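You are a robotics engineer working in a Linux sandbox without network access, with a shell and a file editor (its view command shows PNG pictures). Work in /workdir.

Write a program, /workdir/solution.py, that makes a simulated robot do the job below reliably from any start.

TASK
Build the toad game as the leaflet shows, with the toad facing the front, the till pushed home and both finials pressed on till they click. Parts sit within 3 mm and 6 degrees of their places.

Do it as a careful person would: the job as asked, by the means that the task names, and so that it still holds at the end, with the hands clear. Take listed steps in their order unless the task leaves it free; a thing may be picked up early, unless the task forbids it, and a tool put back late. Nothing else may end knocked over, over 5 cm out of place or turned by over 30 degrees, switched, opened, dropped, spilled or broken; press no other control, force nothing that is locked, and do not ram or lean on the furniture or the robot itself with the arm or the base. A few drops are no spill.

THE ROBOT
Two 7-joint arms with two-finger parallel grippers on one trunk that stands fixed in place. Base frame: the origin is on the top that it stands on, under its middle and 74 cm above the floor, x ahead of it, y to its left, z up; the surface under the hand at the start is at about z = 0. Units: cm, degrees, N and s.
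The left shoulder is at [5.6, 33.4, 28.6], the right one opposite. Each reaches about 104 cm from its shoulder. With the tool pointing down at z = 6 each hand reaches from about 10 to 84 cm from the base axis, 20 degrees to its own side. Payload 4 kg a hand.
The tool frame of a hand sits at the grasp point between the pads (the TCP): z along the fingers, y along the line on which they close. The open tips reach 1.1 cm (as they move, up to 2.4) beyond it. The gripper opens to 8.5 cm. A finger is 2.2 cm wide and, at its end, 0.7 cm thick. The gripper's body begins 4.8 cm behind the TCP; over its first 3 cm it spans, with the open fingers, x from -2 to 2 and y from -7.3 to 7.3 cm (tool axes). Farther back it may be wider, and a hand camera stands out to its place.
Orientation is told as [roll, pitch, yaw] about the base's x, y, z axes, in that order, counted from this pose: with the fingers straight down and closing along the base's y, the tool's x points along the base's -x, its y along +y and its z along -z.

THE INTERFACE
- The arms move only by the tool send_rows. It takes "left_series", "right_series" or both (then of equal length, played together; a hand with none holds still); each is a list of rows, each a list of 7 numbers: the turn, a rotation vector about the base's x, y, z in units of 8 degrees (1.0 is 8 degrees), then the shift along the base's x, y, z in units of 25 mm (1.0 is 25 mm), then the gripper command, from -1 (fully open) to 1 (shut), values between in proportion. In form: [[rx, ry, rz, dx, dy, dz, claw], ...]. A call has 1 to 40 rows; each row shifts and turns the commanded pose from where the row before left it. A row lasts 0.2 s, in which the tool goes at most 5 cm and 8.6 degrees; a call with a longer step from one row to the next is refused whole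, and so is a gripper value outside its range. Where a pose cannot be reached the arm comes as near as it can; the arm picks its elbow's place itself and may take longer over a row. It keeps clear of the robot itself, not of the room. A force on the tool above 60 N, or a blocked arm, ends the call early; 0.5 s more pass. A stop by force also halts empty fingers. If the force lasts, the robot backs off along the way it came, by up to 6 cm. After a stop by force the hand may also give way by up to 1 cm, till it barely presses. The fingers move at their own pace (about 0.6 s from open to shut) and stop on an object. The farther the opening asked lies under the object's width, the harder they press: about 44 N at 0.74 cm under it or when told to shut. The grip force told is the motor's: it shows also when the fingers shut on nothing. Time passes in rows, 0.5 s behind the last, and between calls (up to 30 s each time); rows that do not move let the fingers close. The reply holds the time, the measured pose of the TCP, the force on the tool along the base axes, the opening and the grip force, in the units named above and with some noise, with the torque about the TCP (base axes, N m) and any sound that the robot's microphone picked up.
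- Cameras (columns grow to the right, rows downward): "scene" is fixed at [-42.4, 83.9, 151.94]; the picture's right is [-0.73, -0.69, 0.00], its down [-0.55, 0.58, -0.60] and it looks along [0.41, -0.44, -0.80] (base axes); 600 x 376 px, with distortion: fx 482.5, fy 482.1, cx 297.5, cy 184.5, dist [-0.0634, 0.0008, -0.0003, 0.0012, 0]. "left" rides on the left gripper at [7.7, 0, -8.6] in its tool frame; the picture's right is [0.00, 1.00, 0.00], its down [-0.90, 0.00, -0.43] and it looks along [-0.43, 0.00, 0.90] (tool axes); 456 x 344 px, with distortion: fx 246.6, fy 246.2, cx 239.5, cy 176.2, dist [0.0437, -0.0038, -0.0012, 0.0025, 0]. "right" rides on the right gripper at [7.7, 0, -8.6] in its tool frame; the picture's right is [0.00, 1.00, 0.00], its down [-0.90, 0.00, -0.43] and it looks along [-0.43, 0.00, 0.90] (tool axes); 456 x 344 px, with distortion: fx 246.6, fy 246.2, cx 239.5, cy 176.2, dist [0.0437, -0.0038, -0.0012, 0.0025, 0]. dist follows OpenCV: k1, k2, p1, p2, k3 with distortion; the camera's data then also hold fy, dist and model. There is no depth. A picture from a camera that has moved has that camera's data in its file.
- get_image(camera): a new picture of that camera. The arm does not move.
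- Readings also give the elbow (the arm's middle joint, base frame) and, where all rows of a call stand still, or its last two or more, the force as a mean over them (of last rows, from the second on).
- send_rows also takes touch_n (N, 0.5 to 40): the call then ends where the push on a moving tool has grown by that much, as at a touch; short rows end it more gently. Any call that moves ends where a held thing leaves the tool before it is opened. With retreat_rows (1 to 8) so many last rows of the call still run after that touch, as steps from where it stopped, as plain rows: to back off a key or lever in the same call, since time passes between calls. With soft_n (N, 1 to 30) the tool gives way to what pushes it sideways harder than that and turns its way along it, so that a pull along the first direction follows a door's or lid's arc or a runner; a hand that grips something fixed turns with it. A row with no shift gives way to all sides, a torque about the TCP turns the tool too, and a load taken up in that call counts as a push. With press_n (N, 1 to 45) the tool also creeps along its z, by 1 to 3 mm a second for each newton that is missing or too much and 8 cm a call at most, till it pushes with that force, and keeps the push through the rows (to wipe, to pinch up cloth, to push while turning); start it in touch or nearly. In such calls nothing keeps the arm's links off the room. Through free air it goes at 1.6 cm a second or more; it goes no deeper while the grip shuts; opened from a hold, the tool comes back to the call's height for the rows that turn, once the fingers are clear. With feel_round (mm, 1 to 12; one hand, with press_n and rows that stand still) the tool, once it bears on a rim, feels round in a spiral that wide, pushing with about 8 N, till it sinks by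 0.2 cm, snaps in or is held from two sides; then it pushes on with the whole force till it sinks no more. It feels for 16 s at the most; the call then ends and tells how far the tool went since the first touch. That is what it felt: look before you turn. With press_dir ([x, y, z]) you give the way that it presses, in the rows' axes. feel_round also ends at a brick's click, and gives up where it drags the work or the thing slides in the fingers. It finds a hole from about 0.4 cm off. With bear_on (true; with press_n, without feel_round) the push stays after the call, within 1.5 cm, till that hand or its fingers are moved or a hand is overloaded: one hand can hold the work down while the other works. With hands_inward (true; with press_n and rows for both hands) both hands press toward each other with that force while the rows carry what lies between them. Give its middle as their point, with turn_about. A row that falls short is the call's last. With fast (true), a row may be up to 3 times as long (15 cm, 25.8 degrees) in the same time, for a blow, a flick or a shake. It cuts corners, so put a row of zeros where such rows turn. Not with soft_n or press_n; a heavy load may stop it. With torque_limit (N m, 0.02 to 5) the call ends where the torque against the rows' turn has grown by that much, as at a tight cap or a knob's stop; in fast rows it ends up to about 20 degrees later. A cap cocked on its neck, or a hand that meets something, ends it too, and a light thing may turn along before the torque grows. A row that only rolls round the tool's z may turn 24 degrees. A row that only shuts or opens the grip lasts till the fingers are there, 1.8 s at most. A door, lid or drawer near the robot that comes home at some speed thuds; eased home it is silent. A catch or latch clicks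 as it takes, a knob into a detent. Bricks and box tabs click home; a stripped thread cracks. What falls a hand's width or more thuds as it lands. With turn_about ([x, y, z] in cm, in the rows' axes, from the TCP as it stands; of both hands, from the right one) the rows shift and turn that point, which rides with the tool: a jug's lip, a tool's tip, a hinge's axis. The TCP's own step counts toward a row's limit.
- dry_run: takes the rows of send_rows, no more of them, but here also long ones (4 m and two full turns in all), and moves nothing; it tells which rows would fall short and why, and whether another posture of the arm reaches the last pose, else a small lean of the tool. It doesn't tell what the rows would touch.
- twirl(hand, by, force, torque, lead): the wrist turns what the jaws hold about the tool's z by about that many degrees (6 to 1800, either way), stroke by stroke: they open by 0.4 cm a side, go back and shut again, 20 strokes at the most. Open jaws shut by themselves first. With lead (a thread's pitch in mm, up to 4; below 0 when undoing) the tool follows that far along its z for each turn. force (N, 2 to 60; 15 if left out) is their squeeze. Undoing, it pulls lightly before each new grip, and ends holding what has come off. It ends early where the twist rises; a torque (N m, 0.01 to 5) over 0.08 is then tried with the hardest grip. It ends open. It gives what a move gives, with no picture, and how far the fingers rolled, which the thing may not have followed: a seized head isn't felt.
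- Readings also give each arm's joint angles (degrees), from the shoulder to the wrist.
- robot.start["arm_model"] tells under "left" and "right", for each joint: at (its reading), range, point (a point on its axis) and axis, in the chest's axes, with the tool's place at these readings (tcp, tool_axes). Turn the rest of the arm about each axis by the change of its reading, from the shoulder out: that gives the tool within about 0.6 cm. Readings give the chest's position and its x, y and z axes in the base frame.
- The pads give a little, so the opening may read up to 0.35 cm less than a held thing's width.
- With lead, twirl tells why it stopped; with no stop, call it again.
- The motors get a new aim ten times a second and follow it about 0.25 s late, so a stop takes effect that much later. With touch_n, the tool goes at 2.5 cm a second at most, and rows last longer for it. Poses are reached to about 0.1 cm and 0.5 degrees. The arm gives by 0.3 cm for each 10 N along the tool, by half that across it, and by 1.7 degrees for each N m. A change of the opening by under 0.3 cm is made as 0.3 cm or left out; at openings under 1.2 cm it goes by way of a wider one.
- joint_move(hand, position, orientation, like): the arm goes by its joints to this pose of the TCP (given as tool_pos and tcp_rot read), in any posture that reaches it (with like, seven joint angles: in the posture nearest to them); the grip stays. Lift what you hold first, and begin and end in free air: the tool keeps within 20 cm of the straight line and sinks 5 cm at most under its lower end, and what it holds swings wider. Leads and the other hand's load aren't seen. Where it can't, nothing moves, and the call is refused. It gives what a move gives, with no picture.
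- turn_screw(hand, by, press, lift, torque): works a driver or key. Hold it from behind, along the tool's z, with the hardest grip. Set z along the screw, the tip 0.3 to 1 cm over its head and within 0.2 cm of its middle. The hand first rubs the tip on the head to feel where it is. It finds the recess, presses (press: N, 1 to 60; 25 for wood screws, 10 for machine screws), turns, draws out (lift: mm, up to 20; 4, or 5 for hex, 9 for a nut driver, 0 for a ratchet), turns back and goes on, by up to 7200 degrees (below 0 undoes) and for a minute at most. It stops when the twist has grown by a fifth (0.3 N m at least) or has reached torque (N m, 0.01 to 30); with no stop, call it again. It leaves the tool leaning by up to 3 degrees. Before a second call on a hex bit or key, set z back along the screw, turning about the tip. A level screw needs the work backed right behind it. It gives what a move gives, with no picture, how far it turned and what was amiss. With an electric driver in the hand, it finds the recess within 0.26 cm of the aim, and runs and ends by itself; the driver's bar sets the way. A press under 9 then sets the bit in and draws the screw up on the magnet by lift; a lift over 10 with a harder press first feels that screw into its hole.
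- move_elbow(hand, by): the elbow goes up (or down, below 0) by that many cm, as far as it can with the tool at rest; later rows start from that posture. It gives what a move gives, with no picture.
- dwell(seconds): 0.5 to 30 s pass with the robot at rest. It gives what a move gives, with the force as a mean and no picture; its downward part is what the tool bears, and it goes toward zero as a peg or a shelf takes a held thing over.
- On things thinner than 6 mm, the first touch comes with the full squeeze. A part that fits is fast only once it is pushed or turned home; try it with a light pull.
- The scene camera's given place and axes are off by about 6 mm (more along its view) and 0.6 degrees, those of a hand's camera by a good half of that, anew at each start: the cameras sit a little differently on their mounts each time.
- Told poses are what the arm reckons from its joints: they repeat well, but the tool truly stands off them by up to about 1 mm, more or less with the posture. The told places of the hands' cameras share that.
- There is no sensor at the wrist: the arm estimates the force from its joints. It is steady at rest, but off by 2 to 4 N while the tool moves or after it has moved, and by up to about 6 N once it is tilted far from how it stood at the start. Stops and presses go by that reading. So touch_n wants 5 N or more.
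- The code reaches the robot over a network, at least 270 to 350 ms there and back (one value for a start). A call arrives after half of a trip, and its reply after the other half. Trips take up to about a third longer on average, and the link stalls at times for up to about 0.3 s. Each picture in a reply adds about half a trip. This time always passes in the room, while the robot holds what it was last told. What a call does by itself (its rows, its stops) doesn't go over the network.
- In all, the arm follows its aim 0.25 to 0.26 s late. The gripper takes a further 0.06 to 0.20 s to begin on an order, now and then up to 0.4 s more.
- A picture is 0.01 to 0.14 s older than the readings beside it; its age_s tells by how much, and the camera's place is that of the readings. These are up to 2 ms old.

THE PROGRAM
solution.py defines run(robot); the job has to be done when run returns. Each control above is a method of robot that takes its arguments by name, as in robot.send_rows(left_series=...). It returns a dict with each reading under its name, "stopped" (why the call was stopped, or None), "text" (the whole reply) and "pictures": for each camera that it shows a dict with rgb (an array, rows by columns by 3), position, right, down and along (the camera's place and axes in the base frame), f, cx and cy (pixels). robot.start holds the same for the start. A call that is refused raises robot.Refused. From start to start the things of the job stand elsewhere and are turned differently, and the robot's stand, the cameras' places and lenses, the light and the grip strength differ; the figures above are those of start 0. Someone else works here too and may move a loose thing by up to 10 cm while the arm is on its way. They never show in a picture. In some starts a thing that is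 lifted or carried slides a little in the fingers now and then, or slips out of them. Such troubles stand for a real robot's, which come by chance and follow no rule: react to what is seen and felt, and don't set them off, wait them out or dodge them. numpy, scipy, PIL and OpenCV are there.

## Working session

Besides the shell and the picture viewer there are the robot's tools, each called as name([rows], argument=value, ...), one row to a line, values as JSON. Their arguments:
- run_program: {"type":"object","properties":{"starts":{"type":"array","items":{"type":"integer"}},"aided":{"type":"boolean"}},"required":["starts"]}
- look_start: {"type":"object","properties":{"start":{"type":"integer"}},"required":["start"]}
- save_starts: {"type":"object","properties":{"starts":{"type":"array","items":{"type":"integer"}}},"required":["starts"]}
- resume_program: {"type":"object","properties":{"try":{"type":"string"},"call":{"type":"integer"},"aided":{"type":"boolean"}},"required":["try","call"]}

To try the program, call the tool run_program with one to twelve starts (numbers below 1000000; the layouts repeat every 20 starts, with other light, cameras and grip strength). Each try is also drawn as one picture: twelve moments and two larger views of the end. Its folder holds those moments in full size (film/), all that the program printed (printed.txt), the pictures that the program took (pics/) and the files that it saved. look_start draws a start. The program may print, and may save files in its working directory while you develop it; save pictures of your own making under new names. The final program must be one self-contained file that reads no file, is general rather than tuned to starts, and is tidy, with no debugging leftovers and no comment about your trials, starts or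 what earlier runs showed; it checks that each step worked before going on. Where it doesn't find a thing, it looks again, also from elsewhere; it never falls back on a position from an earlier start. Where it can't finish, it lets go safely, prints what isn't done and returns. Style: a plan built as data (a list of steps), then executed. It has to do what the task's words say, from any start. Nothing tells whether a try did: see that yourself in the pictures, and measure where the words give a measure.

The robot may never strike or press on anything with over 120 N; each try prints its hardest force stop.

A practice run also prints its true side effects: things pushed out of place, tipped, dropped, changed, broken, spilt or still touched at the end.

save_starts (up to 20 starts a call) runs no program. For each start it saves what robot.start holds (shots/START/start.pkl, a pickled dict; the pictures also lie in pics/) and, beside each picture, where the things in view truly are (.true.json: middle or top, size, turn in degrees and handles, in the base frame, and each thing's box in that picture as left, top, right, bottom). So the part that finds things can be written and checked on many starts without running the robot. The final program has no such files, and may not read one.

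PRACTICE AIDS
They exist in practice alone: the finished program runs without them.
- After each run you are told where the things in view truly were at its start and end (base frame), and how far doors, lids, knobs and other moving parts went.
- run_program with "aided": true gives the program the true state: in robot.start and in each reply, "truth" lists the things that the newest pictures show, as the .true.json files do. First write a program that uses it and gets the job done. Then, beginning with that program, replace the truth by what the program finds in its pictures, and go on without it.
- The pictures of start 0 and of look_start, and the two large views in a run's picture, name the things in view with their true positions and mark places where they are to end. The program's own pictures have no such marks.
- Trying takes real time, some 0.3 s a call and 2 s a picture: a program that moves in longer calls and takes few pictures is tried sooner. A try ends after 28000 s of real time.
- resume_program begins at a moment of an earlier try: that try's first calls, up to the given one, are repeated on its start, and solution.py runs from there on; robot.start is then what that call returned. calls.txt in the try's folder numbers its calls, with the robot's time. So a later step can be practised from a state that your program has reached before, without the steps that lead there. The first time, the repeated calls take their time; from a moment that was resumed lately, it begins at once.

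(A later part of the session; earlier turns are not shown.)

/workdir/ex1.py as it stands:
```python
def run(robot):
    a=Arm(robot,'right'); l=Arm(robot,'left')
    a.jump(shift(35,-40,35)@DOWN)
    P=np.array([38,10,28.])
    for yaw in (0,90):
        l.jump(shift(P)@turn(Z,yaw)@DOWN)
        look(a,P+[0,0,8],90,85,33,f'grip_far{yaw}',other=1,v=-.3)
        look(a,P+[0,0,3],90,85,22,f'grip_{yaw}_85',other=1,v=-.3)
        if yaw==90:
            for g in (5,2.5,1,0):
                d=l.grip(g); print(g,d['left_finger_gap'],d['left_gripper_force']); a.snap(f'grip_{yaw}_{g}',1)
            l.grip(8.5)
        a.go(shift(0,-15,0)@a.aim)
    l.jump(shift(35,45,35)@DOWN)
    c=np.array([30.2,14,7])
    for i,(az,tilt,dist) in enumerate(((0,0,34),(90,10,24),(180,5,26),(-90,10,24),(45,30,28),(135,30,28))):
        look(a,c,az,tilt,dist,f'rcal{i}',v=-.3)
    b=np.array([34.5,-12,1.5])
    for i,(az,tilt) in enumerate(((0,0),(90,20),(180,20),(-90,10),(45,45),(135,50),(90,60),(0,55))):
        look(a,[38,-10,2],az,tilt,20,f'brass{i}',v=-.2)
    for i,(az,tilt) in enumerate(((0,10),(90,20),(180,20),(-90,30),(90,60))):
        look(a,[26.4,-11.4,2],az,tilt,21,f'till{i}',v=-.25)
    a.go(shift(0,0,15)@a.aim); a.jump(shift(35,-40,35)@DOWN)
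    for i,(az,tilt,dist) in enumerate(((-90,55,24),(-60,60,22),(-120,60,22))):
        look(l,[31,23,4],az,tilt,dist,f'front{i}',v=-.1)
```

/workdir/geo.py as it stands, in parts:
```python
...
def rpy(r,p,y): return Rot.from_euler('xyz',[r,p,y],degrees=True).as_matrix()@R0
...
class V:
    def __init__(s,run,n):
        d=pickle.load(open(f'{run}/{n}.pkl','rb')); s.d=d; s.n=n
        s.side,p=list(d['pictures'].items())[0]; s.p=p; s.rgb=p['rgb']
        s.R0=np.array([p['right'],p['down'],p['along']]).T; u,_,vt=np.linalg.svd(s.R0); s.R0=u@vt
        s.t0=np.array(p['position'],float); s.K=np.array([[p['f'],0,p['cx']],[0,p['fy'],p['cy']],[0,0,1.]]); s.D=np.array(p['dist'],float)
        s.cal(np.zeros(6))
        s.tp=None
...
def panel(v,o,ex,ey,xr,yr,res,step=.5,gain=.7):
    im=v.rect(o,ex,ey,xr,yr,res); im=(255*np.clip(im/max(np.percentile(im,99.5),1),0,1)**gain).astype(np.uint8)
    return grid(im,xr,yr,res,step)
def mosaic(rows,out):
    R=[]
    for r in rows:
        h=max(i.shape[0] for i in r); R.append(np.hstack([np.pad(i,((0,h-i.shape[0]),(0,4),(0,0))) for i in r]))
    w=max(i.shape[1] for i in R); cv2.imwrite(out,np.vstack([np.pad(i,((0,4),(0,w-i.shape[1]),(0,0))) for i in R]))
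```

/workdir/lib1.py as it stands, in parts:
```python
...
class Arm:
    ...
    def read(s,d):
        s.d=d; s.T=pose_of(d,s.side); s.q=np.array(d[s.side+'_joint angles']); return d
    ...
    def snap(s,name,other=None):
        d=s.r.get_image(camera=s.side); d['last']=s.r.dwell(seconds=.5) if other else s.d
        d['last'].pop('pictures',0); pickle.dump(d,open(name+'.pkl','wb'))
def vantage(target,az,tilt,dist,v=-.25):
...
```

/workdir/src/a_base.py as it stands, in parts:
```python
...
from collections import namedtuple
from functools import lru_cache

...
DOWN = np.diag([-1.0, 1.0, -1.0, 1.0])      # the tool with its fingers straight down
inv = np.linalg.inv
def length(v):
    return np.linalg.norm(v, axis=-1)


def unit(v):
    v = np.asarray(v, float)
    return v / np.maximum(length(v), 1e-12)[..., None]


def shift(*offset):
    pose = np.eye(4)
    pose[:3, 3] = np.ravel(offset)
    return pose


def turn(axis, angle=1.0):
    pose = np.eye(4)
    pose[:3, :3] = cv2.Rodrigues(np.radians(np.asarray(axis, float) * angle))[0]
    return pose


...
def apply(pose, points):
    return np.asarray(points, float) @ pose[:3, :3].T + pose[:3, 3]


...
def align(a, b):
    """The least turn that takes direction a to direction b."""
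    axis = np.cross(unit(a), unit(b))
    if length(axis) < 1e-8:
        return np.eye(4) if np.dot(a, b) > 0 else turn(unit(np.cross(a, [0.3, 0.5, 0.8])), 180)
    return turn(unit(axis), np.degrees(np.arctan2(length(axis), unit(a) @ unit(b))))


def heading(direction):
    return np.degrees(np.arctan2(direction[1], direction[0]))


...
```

View /workdir/tmp/a.png

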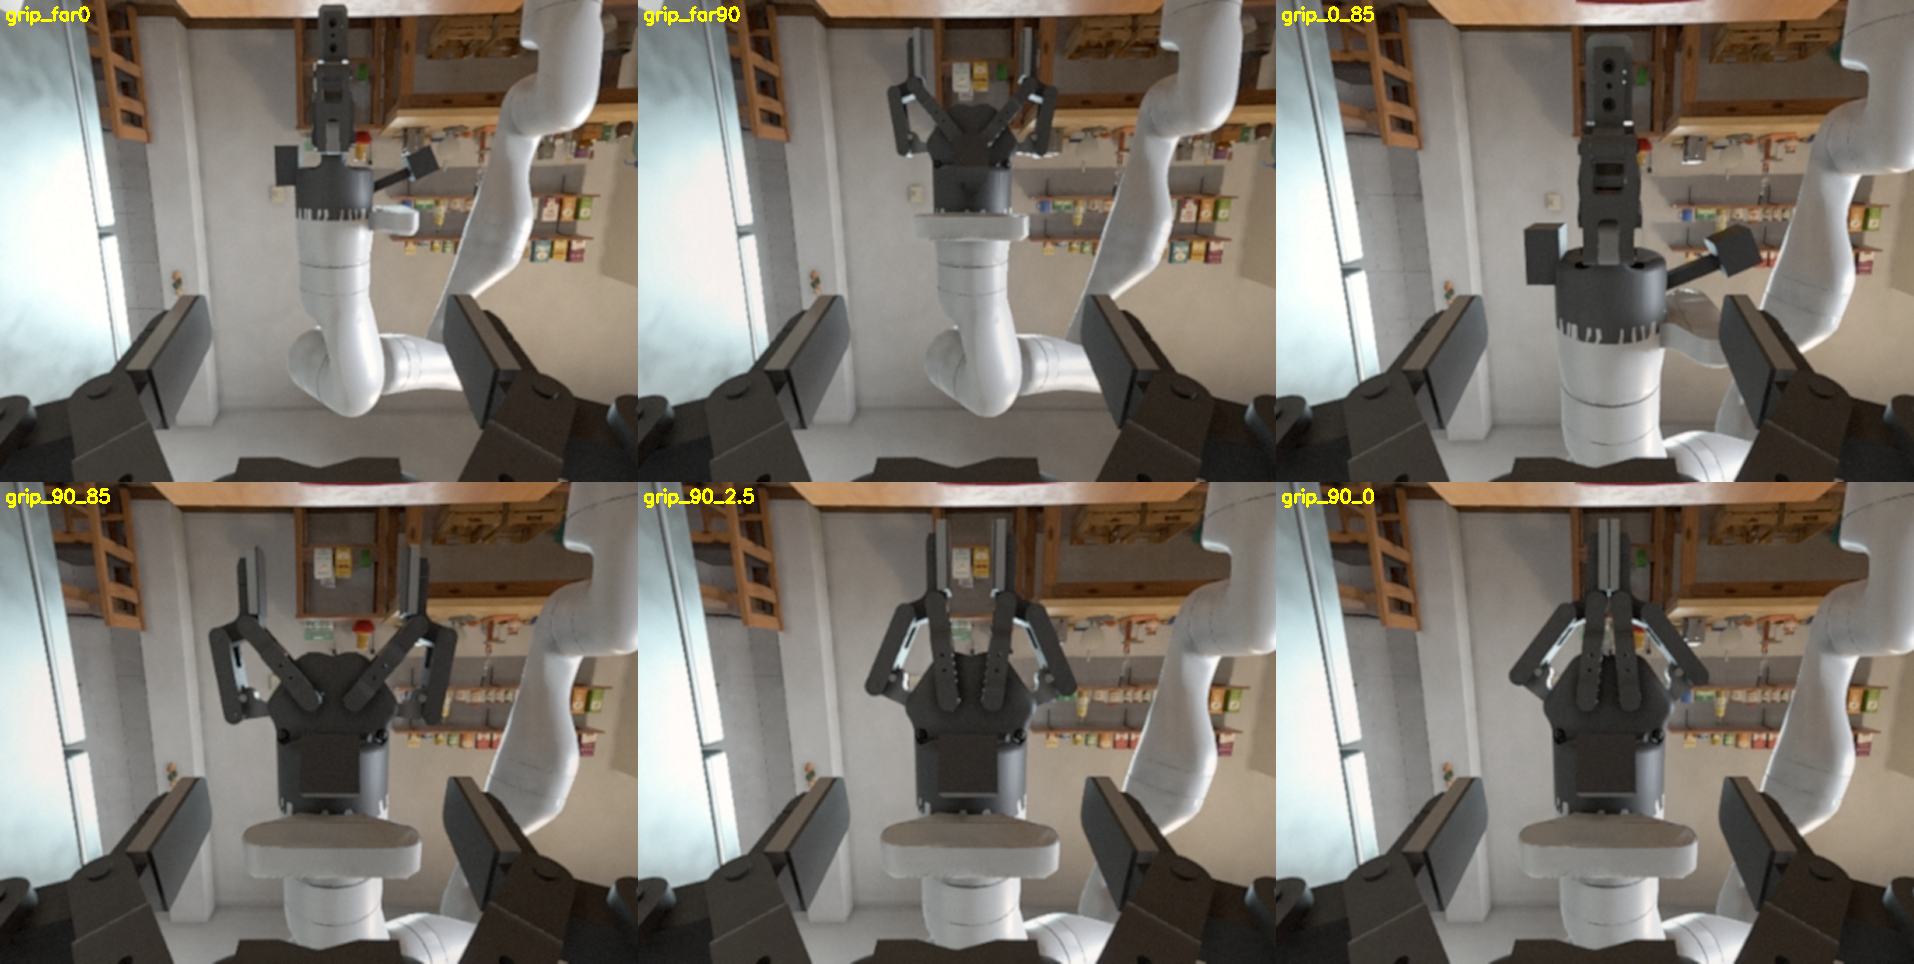

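```bash
cd /workdir; cat > m2.py <<'EOF'
from geo import *
r='runs/004_start0'
ims=[]
for n,ax,off,xr,yr in (('grip_far0',0,0,(-8,12),(-3,24)),('grip_90_85',1,1.1,(-8,8),(-3,17)),('grip_90_2.5',1,1.1,(-8,8),(-3,17))):
    v=V(r,n); L=v.d['last']; p=np.array(L['left_tool_pos']); R=rpy(*L['left_tcp_rot'])
    ims.append(panel(v,p+R[:,0]*off,R[:,ax],-R[:,2],xr,yr,.03,1,.5))
mosaic([ims],'tmp/a.png')
EOF
python3 m2.py
```

```text
(no output)
```

View /workdir/tmp/a.png

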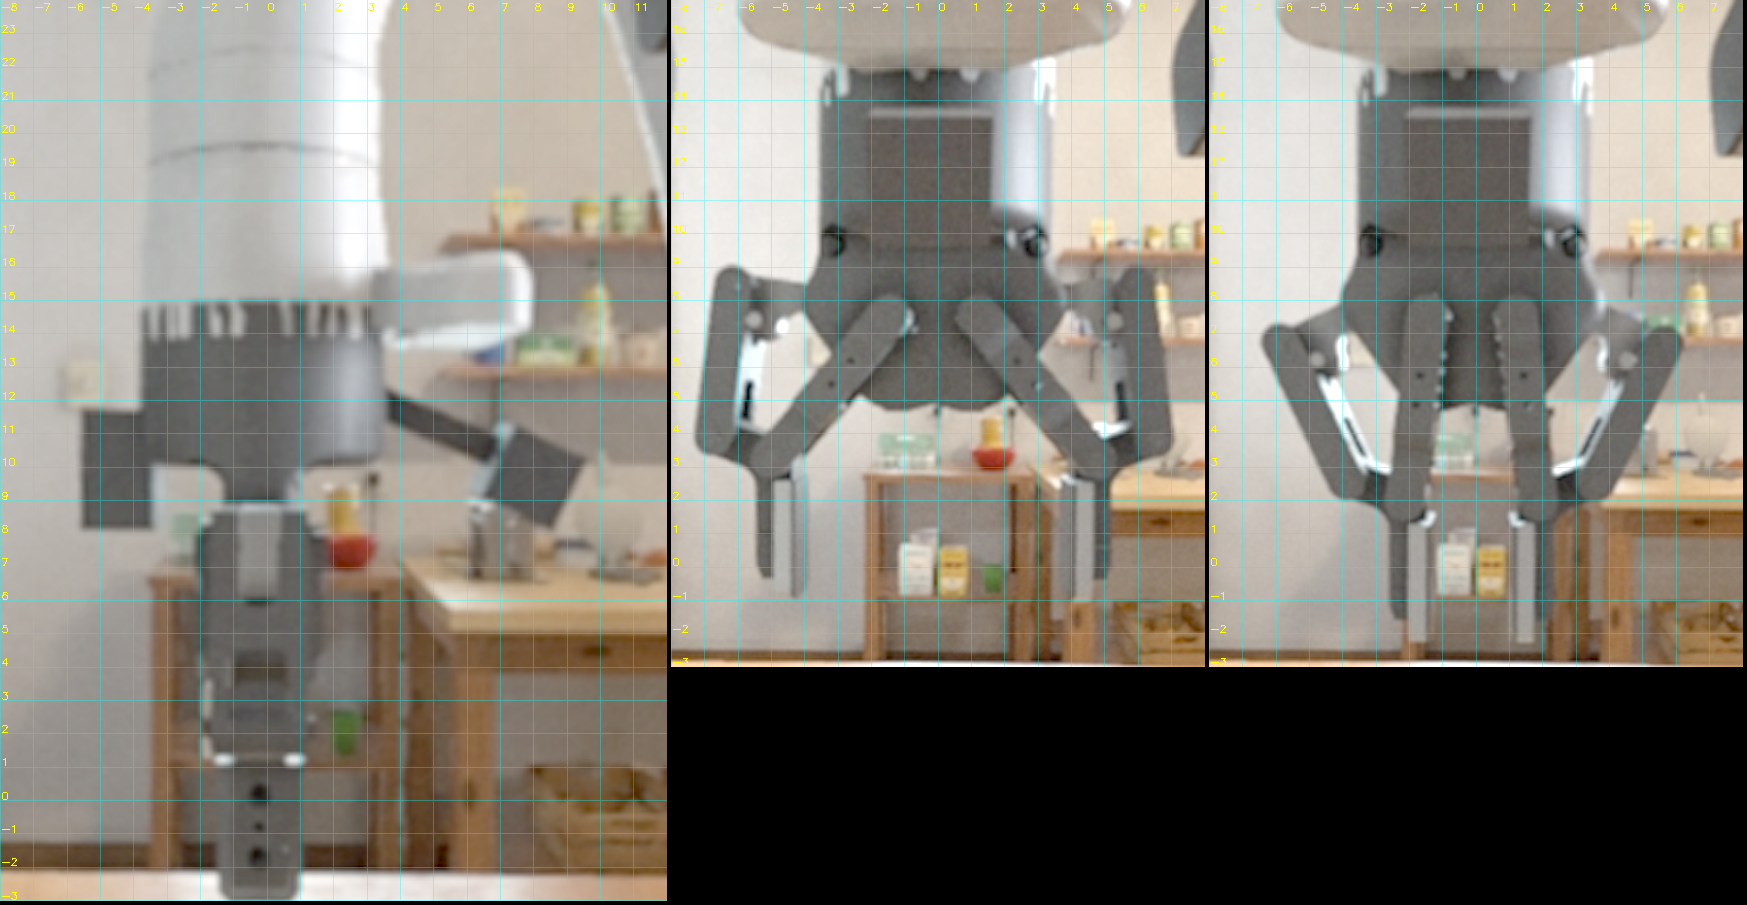

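```bash
cd /workdir; cat > src/b_shape.py <<'EOF'
# ---------------------------------------------------------------------------
# Shapes
# ---------------------------------------------------------------------------

def box(xs, ys, zs):
    return np.array(list(itertools.product(xs, ys, zs)), float)


def slab(profile, half):
    """A profile of (x, z) points, drawn out along y."""
    return np.array([(x, y, z) for x, z in profile for y in (-half, half)])


def lathe(profile, sides=16):
    """A profile of (radius, z) points, swept round z."""
    angles = np.linspace(0, 2 * np.pi, sides, endpoint=False)
    grow = 1 + (1 - np.cos(np.pi / sides)) * 2 / 3
    return np.array([(r * grow * np.cos(a), r * grow * np.sin(a), z) for r, z in profile for a in angles])


def ball(middle, radii, sides=14):
    angles = np.linspace(0, np.pi, sides // 2, endpoint=False) + np.pi / sides
    grow = 1 + (1 - np.cos(np.pi / sides)) * 2 / 3
    return lathe(grow * np.c_[np.sin(angles), np.cos(angles)], sides) * radii + middle


def rod(start, end, radius, sides=10):
    axis = np.subtract(end, start)
    return apply(shift(start) @ align(Z, axis), lathe([(radius, 0), (radius, length(axis))], sides))


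def both_sides(*solids):
    return [solid * (side, 1, 1) for solid in solids for side in (-1, 1)]


Edges = namedtuple("Edges", "points tangents first second colours")


class Shape:
    """A rigid thing: convex solids, listed by colour, and the rims of holes in them."""

    def __init__(self, spacing=0.25, rims=(), **solids):
        self.spacing, self.rims = spacing, rims
        self.solids = [ConvexHull(solid) for group in solids.values() for solid in group]
        self.colours = [colour for colour, group in solids.items() for _ in group]
        planes = [np.unique(hull.equations.round(5), axis=0) for hull in self.solids]
        self.planes = np.vstack(planes)
        self.starts = np.cumsum([0] + [len(p) for p in planes[:-1]])
        self.corners = np.vstack([hull.points[hull.vertices] for hull in self.solids])
        self.middle = (self.corners.min(0) + self.corners.max(0)) / 2
        self.radius = length(self.corners - self.middle).max()

    def distance(self, points):
        """A lower bound of each point's distance, below zero inside."""
        heights = points @ self.planes[:, :3].T + self.planes[:, 3]
        return np.maximum.reduceat(heights, self.starts, axis=1).min(1)

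    def entry(self, eye, targets):
        """At which share of the way from the eye to each target the ray enters."""
        shares = np.full(len(targets), np.inf)
        near = length(np.cross(unit(targets - eye), self.middle - eye)) < self.radius
        if near.any():
            rates = ((targets[near] - eye) @ self.planes[:, :3].T + 1e-12).astype(np.float32)
            cuts = -(self.planes[:, :3] @ eye + self.planes[:, 3]).astype(np.float32) / rates
            enter = np.maximum.reduceat(np.where(rates < 0, cuts, -np.inf), self.starts, axis=1)
            leave = np.minimum.reduceat(np.where(rates > 0, cuts, np.inf), self.starts, axis=1)
            shares[near] = np.where((enter < leave) & (enter > 0), enter, np.inf).min(1)
        return shares

    @cached_property
    def edges(self):
        """Points along the open edges, each with its two faces' normals."""
        lines = list(self.rims)
        for hull, colour in zip(self.solids, self.colours):
            normals = hull.equations[:, :3]
            for face, neighbours in enumerate(hull.neighbors):
                for corner, other in enumerate(neighbours):
                    if other > face and normals[face] @ normals[other] < 0.99999:
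                        start, end = hull.points[np.delete(hull.simplices[face], corner)]
                        lines.append((start, end, normals[face], normals[other], colour))
        rows, colours = [], []
        for start, end, first, second, colour in lines:
            count = max(1, round(length(end - start) / self.spacing))
            for share in (np.arange(count) + 0.5) / count:
                rows.append((start + share * (end - start), unit(end - start), first, second))
                colours.append(colour)
        points, tangents, first, second = np.array(rows).transpose(1, 0, 2)
        keep = np.all([self.distance(points + 0.02 * unit(way)) > -0.001
                       for way in (first + second, first - second, second - first)], axis=0)
        keep[:sum(max(1, round(length(r[1] - r[0]) / self.spacing)) for r in self.rims)] = True
        return Edges(points[keep], tangents[keep], first[keep], second[keep], np.array(colours)[keep])

    @cached_property
    def skin(self):
        """Points spread over the surface."""
        points = []
        for hull in self.solids:
            for triangle in hull.points[hull.simplices]:
                steps = int(np.ceil(length(triangle - np.roll(triangle, 1, 0)).max() / self.spacing))
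                i, j = np.triu_indices(steps + 1)
                points.append(np.c_[i, j - i, steps - j] @ triangle / steps)
        points = np.vstack([self.corners] + points)
        points = points[np.unique(np.round(points / self.spacing), axis=0, return_index=True)[1]]
        return points[self.distance(points) > -0.05]


Body = namedtuple("Body", "shape pose")


EOF
sed -i 's/from functools import lru_cache/from functools import cached_property, lru_cache/' src/a_base.py
cat > src/c_models.py <<'EOF'
# ---------------------------------------------------------------------------
# The kit. Each thing's x runs to the right and its y to the back of the game.
# ---------------------------------------------------------------------------

DECK, POST_TOP = 7.0, 15.0
HOLES = [(x, y) for x in (-6, 6) for y in (4.6, 0.2, -4.2)] + [(0, -4.6)]
HOLE_RADIUS = 1.1
RECESSES = [(0, 2.6, 1.88, 1.88)] + [(x, -4.2, 0.38, 0.78) for x in (-7.8, -4.2, 4.2, 7.8)]


def deck_outlines():
    """The holes, the toad's socket and the bridges' slots, each counter-clockwise."""
    circle = lathe([(HOLE_RADIUS, DECK)], 20)
    square = np.array([(-1, -1, 0), (1, -1, 0), (1, 1, 0), (-1, 1, 0)])
    return ([circle + (x, y, 0) for x, y in HOLES]
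            + [square * (w, d, 0) + (x, y, DECK) for x, y, w, d in RECESSES])


def cabinet_shape():
    rims = [(a, b, Z, np.cross(Z, unit(b - a)), "cream")
            for outline in deck_outlines() for a, b in zip(outline, np.roll(outline, -1, 0))]
    low, tall = (DECK, 10.0), (DECK, POST_TOP)
    posts = both_sides(
        box((8.8, 11), (-9, -7.42), low), box((8.8, 9.42), (-7.42, -6.8), low),
        box((10.38, 11), (-7.42, -6.8), low), box((9.42, 11), (7.42, 9), tall),
        box((8.8, 9.42), (8.38, 9), tall), box((8.8, 9.42), (6.8, 7.42), tall),
        box((10.38, 11), (6.8, 7.42), tall))
    fittings = both_sides(box((1.8, 2.2), (-5.4, -3.8), (DECK, 8.6)), box((1.8, 2.2), (-5.4, -4.95), (8.6, 9.6)),
                          box((1.8, 2.2), (-4.25, -3.8), (8.6, 9.6)), rod((9.9, 7.9, POST_TOP), (9.9, 7.9, 15.8), 0.3))
    return Shape(0.4, rims, cream=[box((-11, 11), (-9, 9), (6.2, DECK))], brass=fittings,
                 green=posts + [box((-11, 11), (-9, 9), (0, 6.2))])


CABINET = cabinet_shape()


def fingertip(gap):
    """How far the fingertips reach beyond the grasp point at this opening."""
    return np.sqrt(5.75 ** 2 - (gap / 2 - 0.57) ** 2) - 3.3


@lru_cache(None)
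def gripper_shapes(gap):
    """The fingers and the rest of the hand, in the tool frame."""
    inner, tip = gap / 2, fingertip(gap)

    def link(start, end, width):
        ring = lathe([(0.65, 0)], 8)[:, :2]
        return apply(turn(Z, 90), slab(np.vstack([ring + start, ring + end]), width))

    knuckle, heel = (inner + 0.75, tip - 4.4), (inner + 2.35, tip - 4.9)
    crank = (np.interp(gap, (0, 2.5, 8.5), (5.3, 5.75, 6.25)), np.interp(gap, (0, 2.5, 8.5), (-6.0, -6.7, -8.4)))
    finger = [box((-1.1, 1.1), (inner, inner + 0.7), (tip - 3.75, tip)),
              box((-0.8, 0.8), (inner + 0.6, inner + 1.3), (tip - 4.4, tip - 0.7))]
    links = [link(knuckle, (1.32, -7.6), 1.95), link(knuckle, heel, 1.4), link(heel, crank, 1.4),
             link(crank, (3.1, -8.3), 1.0)]
    rest = [apply(turn(Z, 90), slab([(-2, -4.7), (2, -4.7), (4.1, -8), (-4.1, -8), (3.7, -10), (-3.7, -10)], 1.6)),
            lathe([(3.8, -9.8), (3.8, -22)], 12), lathe([(4.7, -22), (4.7, -35)], 12),
            box((-5.6, -3.3), (-1.8, 1.8), (-11.7, -8.1)), box((3.5, 8.1), (-4.8, 4.8), (-16.5, -13.6)),
            slab([(6.4, -9.0), (8.8, -8.0), (9.8, -10.3), (7.4, -11.3), (3.5, -12.3), (3.5, -11.3)], 1.8)]

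    def pair(solids):
        return [solid * (1, side, 1) for solid in solids for side in (-1, 1)]

    return Shape(0.35, black=pair(finger)), Shape(0.9, black=pair(links) + rest)


EOF
cat > src/d_view.py <<'EOF'
# ---------------------------------------------------------------------------
# Pictures
# ---------------------------------------------------------------------------

def small_motion(values):
    """A shift (three values) and a turn (three more) as one pose."""
    return shift(values[:3]) @ turn(values[3:6])


class View:
    """One picture from a hand camera, with the hand as it then stood."""

    def __init__(self, picture, tool, gap, correction):
        self.told = shift(picture["position"])
        axes = np.array([picture["right"], picture["down"], picture["along"]]).T
        self.told[:3, :3] = Rotation.from_matrix(axes).as_matrix()
        self.pose = self.told @ correction
        self.focal = np.array([picture["f"], picture.get("fy", picture["f"])])
        self.centre = np.array([picture["cx"], picture["cy"]])
        self.dist = np.array(picture.get("dist", np.zeros(5)), float)
        self.light = ((picture["rgb"].astype(np.float32) + 0.5) / 256) ** 2.2
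        self.tool, self.gap = tool, gap

    def project(self, points, pose=None):
        pose = self.pose if pose is None else pose
        local = (points - pose[:3, 3]) @ pose[:3, :3]
        x, y = np.clip(np.moveaxis(local[..., :2] / np.maximum(local[..., 2:], 1e-3), -1, 0), -2, 2)
        k1, k2, p1, p2, k3 = self.dist
        r = x * x + y * y
        gain = 1 + r * (k1 + r * (k2 + r * k3))
        return np.stack([x * gain + 2 * p1 * x * y + p2 * (r + 2 * x * x),
                         y * gain + 2 * p2 * x * y + p1 * (r + 2 * y * y)], -1) * self.focal + self.centre


def sample(image, pixels, outside=0.0):
    """The image's values at pixel places given as rows x columns x 2."""
    return cv2.remap(image, pixels.astype(np.float32), None, cv2.INTER_LINEAR, borderValue=(outside,) * 4)


EOF
cat > dev.py <<'EOF'
import pickle,glob,json,sys,time
def load(*mods):
    for m in mods: exec(compile(open(f'/workdir/src/{m}.py').read(),m,'exec'),globals())
load('a_base','b_shape','c_models','d_view')
def pose_of(d,side):
    T=shift(d[side+'_tool_pos']); T[:3,:3]=Rotation.from_euler('xyz',d[side+'_tcp_rot'],degrees=True).as_matrix(); return T@DOWN
def VW(run,n,cal=np.eye(4)):
    d=pickle.load(open(f'{run}/{n}.pkl','rb')); side,p=list(d['pictures'].items())[0]
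    if 'last' in d: v=View(p,pose_of(d['last'],side),d['last'][side+'_finger_gap'],cal)
    else: v=View(p,None,8.5,cal)
    v.rgb=p['rgb']; v.name=n; v.side=side; return v
def contour(shape,pose,v,outer=False):
    e=shape.edges; eye=apply(inv(pose),v.pose[:3,3]); r=unit(eye-e.points)
    a=(r*e.first).sum(1); b=(r*e.second).sum(1); k=np.flatnonzero(a*b<0)
    k=k[shape.entry(eye,e.points[k])>1-.05/length(eye-e.points[k])]
    return k
def crop(v,bodies,centre,half,size=400,gain=.8):
    uv=v.project(np.array(centre,float)); h=half*246/apply(inv(v.pose),centre)[2]
    z=size/2/h; M=np.array([[z,0,size/2-z*uv[0]],[0,z,size/2-z*uv[1]]])
    im=cv2.warpAffine(v.rgb,M,(size,size),flags=cv2.INTER_CUBIC)[...,::-1]
    im=np.ascontiguousarray((255*np.clip(im/max(1,np.percentile(im,99.8)),0,1)**gain).astype(np.uint8))
    for sh,T in bodies:
        for p in v.project(apply(T,sh.edges.points[contour(sh,T,v)]))@M[:,:2].T+M[:,2]:
            cv2.circle(im,tuple(np.int32(p*8)),9,(255,40,0),-1,cv2.LINE_AA,3)
    cv2.putText(im,getattr(v,'name',''),(3,12),0,.45,(0,255,255),1); return im
def sheet(ims,out,cols=4):
    ims=list(ims)
    while len(ims)%cols: ims.append(ims[0]*0)
    cv2.imwrite(out,np.vstack([np.hstack(ims[i:i+cols]) for i in range(0,len(ims),cols)]))
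EOF
cat > m3.py <<'EOF'
from dev import *
from scipy.optimize import least_squares
def calib(vs,T0):
    x=np.zeros(10+6*len(vs))
    def state(x):
        return T0@shift(x[0],x[1],0)@turn(Z,x[2]),[v.told@small_motion(x[3:9]+x[10+6*i:16+6*i]) for i,v in enumerate(vs)]
    e=CABINET.edges
    for L in (6,4,2,1.5):
        T,cams=state(x); obs=[]
        for v,c in zip(vs,cams):
            v.pose=c; k=contour(CABINET,T,v); k=k[e.colours[k]!='brass']; k=k[(e.points[k,2]>6.9)]
            P=apply(T,e.points[k]); uv=v.project(P); t=unit(v.project(apply(T,e.points[k]+.01*e.tangents[k]))-uv); n=np.c_[t[:,1],-t[:,0]]
            s=np.arange(-L,L+.01,.25); Q=uv[:,None]+s[None,:,None]*n[:,None]; im=cv2.GaussianBlur(v.light,(0,0),.6)
            gr=length(sample(im,Q+.6*n[:,None])-sample(im,Q-.6*n[:,None])); j=gr.argmax(1)
            ok=(j>0)&(j<len(s)-1)&(gr.max(1)>.03)&(uv[:,0]>6)&(uv[:,0]<450)&(uv[:,1]>6)&(uv[:,1]<205); j=np.clip(j,1,len(s)-2); i=np.arange(len(j))
            d=s[j]+.125*(gr[i,j-1]-gr[i,j+1])/(gr[i,j-1]-2*gr[i,j]+gr[i,j+1]-1e-12)
            obs.append((e.points[k][ok],(uv+d[:,None]*n)[ok],n[ok]))
        def res(x):
            T,cams=state(x)
            return np.concatenate([((v.project(apply(T,P),c)-q)*n).sum(1) for v,c,(P,q,n) in zip(vs,cams,obs)]+[x[3:9]/.3*.15,x[9:]/.04*.3])
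        x=least_squares(res,x,loss='cauchy',f_scale=.3,max_nfev=8).x
    T,cams=state(x)
    print(T[:3,3].round(3),heading(T[:3,0]).round(2),x[3:9].round(3),np.median(abs(res(x))).round(3))
    for v,c in zip(vs,cams): v.pose=c
    print(x[10:].reshape(-1,6).round(3))
    return T,small_motion(x[3:9])
if __name__=='__main__':
    r='runs/004_start0'; T0=shift(30.15,14,0)@turn(Z,175)
    vs=[VW(r,f'rcal{i}') for i in range(6)]
    T,cal=calib(vs,T0)
    C=pickle.load(open('tmp/cal0.pkl','rb'))
    ls=[VW(r,f'front{i}',small_motion(C['cal'])) for i in range(3)]+[VW('runs/003_start0',n) for n in ('cab_top0','cab_top1','cab_obl1','cab_cl0','cab_cl3','cab_post1','rack0')]
    T2,cal2=calib(ls,T0)
    pickle.dump(dict(T=T,right=cal,left=cal2,Tl=T2,cams={v.name:v.pose for v in ls+vs}),open('tmp/cal1.pkl','wb'))
    import geo
    ims=[]
    for n in range(3):
        g=geo.V(r,f'front{n}'); g.R=ls[n].pose[:3,:3]; g.t=ls[n].pose[:3,3]
        ims.append(geo.panel(g,apply(T2,[0,-9,0]),T2[:3,0],Z,(-7,7),(-.5,7.5),.022,.5,.55))
    geo.mosaic([ims,[crop(v,[(CABINET,T)],apply(T,[0,0,9]),15,630) for v in (vs[4],vs[5])]+[crop(ls[1],[(CABINET,T2)],apply(T2,[0,0,7]),15,630)]],'tmp/a.png')
EOF
python3 m3.py
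```

```text
[30.048 13.932  0.   ] 174.7 [ 0.399  0.371 -0.516  0.349 -0.199  0.293] 0.137
[[-0.007 -0.031  0.01   0.014  0.177  0.012]
 [-0.001  0.009  0.002 -0.014  0.017 -0.035]
 [-0.001 -0.003  0.004  0.031 -0.024 -0.014]
 [ 0.019  0.006  0.013  0.148 -0.008  0.027]
 [ 0.01  -0.007 -0.009 -0.015  0.042  0.109]
 [-0.018  0.022 -0.033 -0.018 -0.028 -0.01 ]]
[30.215 14.103  0.   ] 174.7 [ 0.034 -0.08  -0.14  -0.08   0.224 -0.282] 0.154
[[ 0.017 -0.01   0.022  0.007  0.005 -0.01 ]
 [-0.005  0.023 -0.022 -0.03   0.026  0.093]
 [-0.019 -0.003  0.002  0.011 -0.007 -0.012]
 [ 0.009  0.006 -0.034 -0.146  0.006 -0.036]
 [-0.025  0.026 -0.007  0.047 -0.001  0.005]
 [ 0.016 -0.022  0.006  0.003 -0.002  0.013]
 [ 0.013 -0.02   0.011 -0.001 -0.033  0.009]
 [-0.01  -0.007 -0.009 -0.    -0.047  0.015]
 [ 0.01   0.017 -0.002 -0.002  0.014 -0.006]
 [-0.01  -0.004  0.025 -0.225  0.009 -0.009]]
```

View /workdir/tmp/a.png

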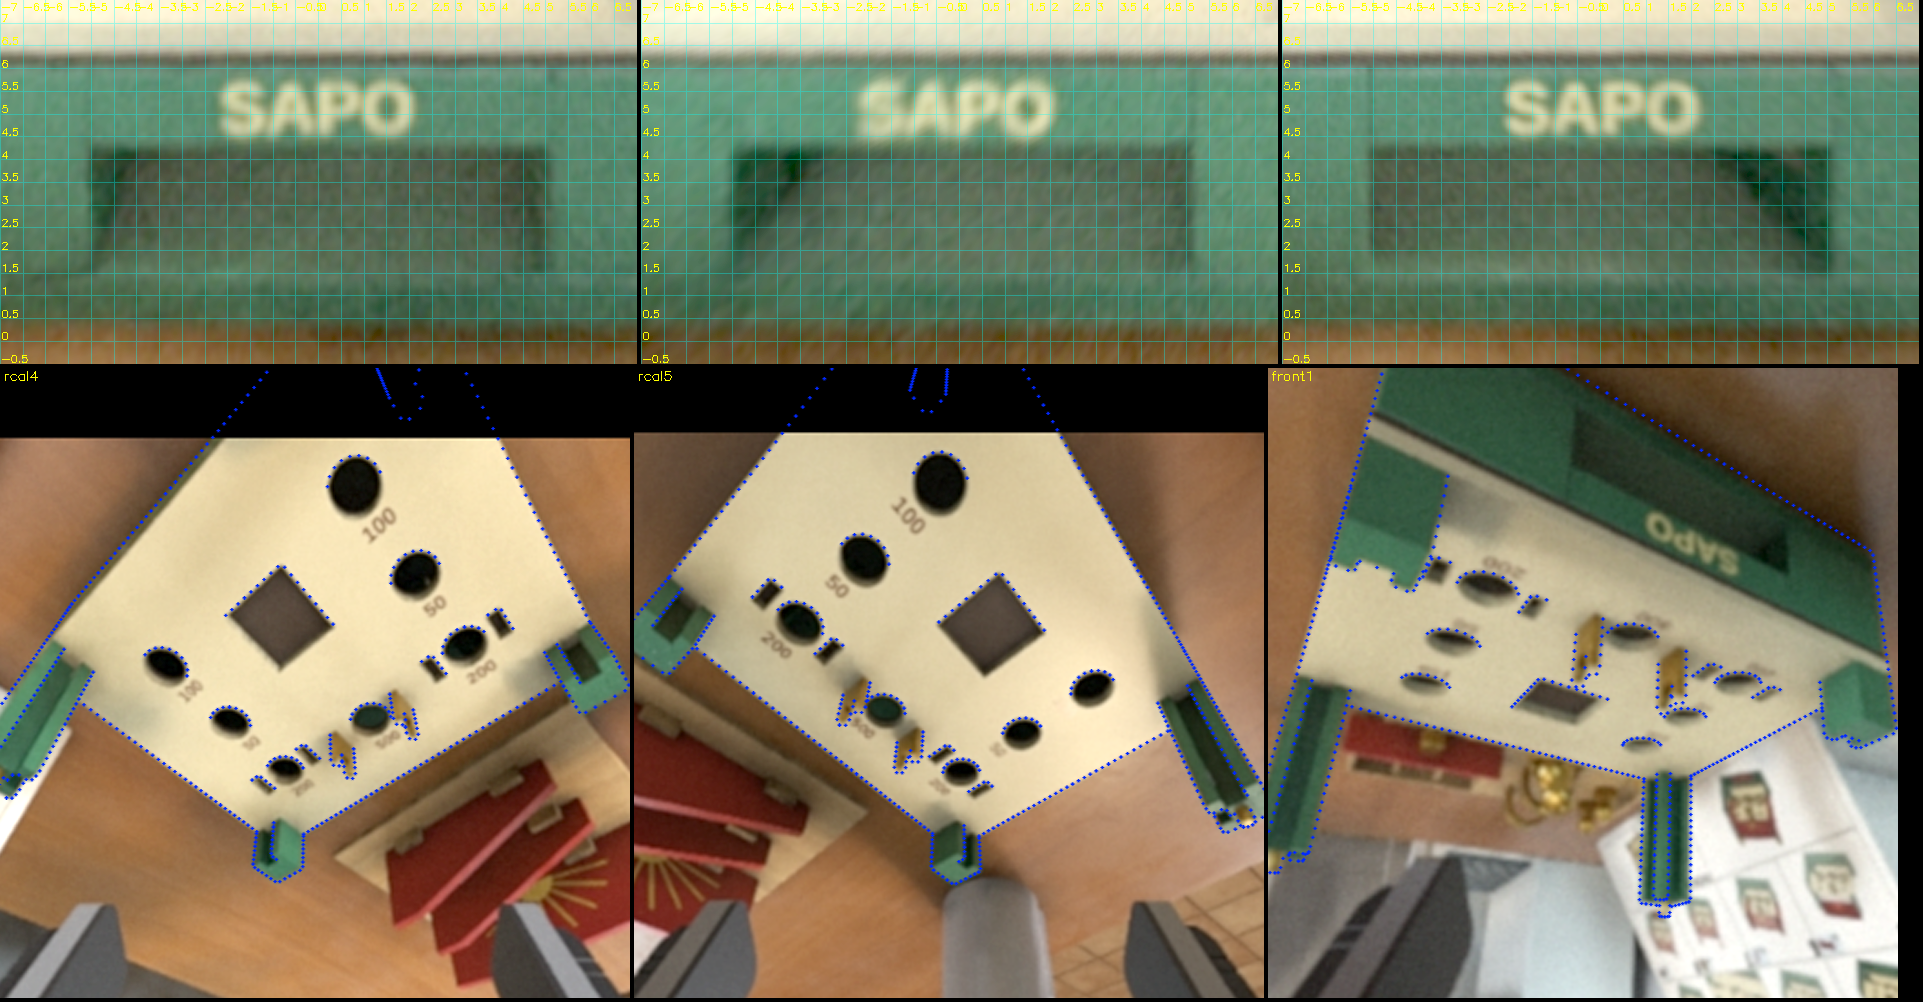

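```bash
cd /workdir; cat > m4.py <<'EOF'
from dev import *
import geo
C=pickle.load(open('tmp/cal1.pkl','rb'))
def G(n,r='runs/004_start0'):
    g=geo.V(r,n); v=VW(r,n,C[g.side]); g.R=v.pose[:3,:3]; g.t=v.pose[:3,3]; return g
if __name__=='__main__':
    P=geo.panel; off=np.array([-.05,-.03,0])
    T=turn(Z,39); t=np.array([35.9,-7.6,.8])+off
    geo.mosaic([[P(G('brass6'),[36.7,-13.9,.8]+off,X,Z,(-2.6,2.6),(-.3,4.5),.011),P(G('brass6'),[43,-14.5,.8]+off,X,Z,(-2,2),(-.8,4),.011),
      P(G('brass0'),[42.5,-6,1.85]+off,Y,-X,(-3,3),(-2,2),.011),P(G('brass6'),[42.5,-7.7,.8]+off,X,Z,(-2,2),(-.8,4),.011)],
     [P(G('brass4'),t,T[:3,1],Z,(-3,3),(-1.5,6.5),.0135),P(G('brass5'),t,T[:3,0],Z,(-3,3),(-1.5,6.5),.0135),P(G('brass0'),t+[0,0,3],T[:3,0],T[:3,1],(-3,3),(-3.5,3.5),.0135),P(G('brass3'),t+[0,0,3],T[:3,0],T[:3,1],(-3,3),(-3.5,3.5),.0135)],
     [P(G('till0'),[26.4,-11.4,3.4]+off,turn(Z,179)[:3,0],turn(Z,179)[:3,1],(-6.2,6.2),(-5,5),.02),P(G('till3'),[26.4,-8.9,.8]+off,-X,Z,(-6.2,6.2),(-3,4),.02),P(G('till4'),[26.4,-15.7,.8]+off,X,Z,(-6.2,6.2),(-1,5),.02)]],'tmp/a.png')
EOF
python3 m4.py
```

```text
(no output)
```

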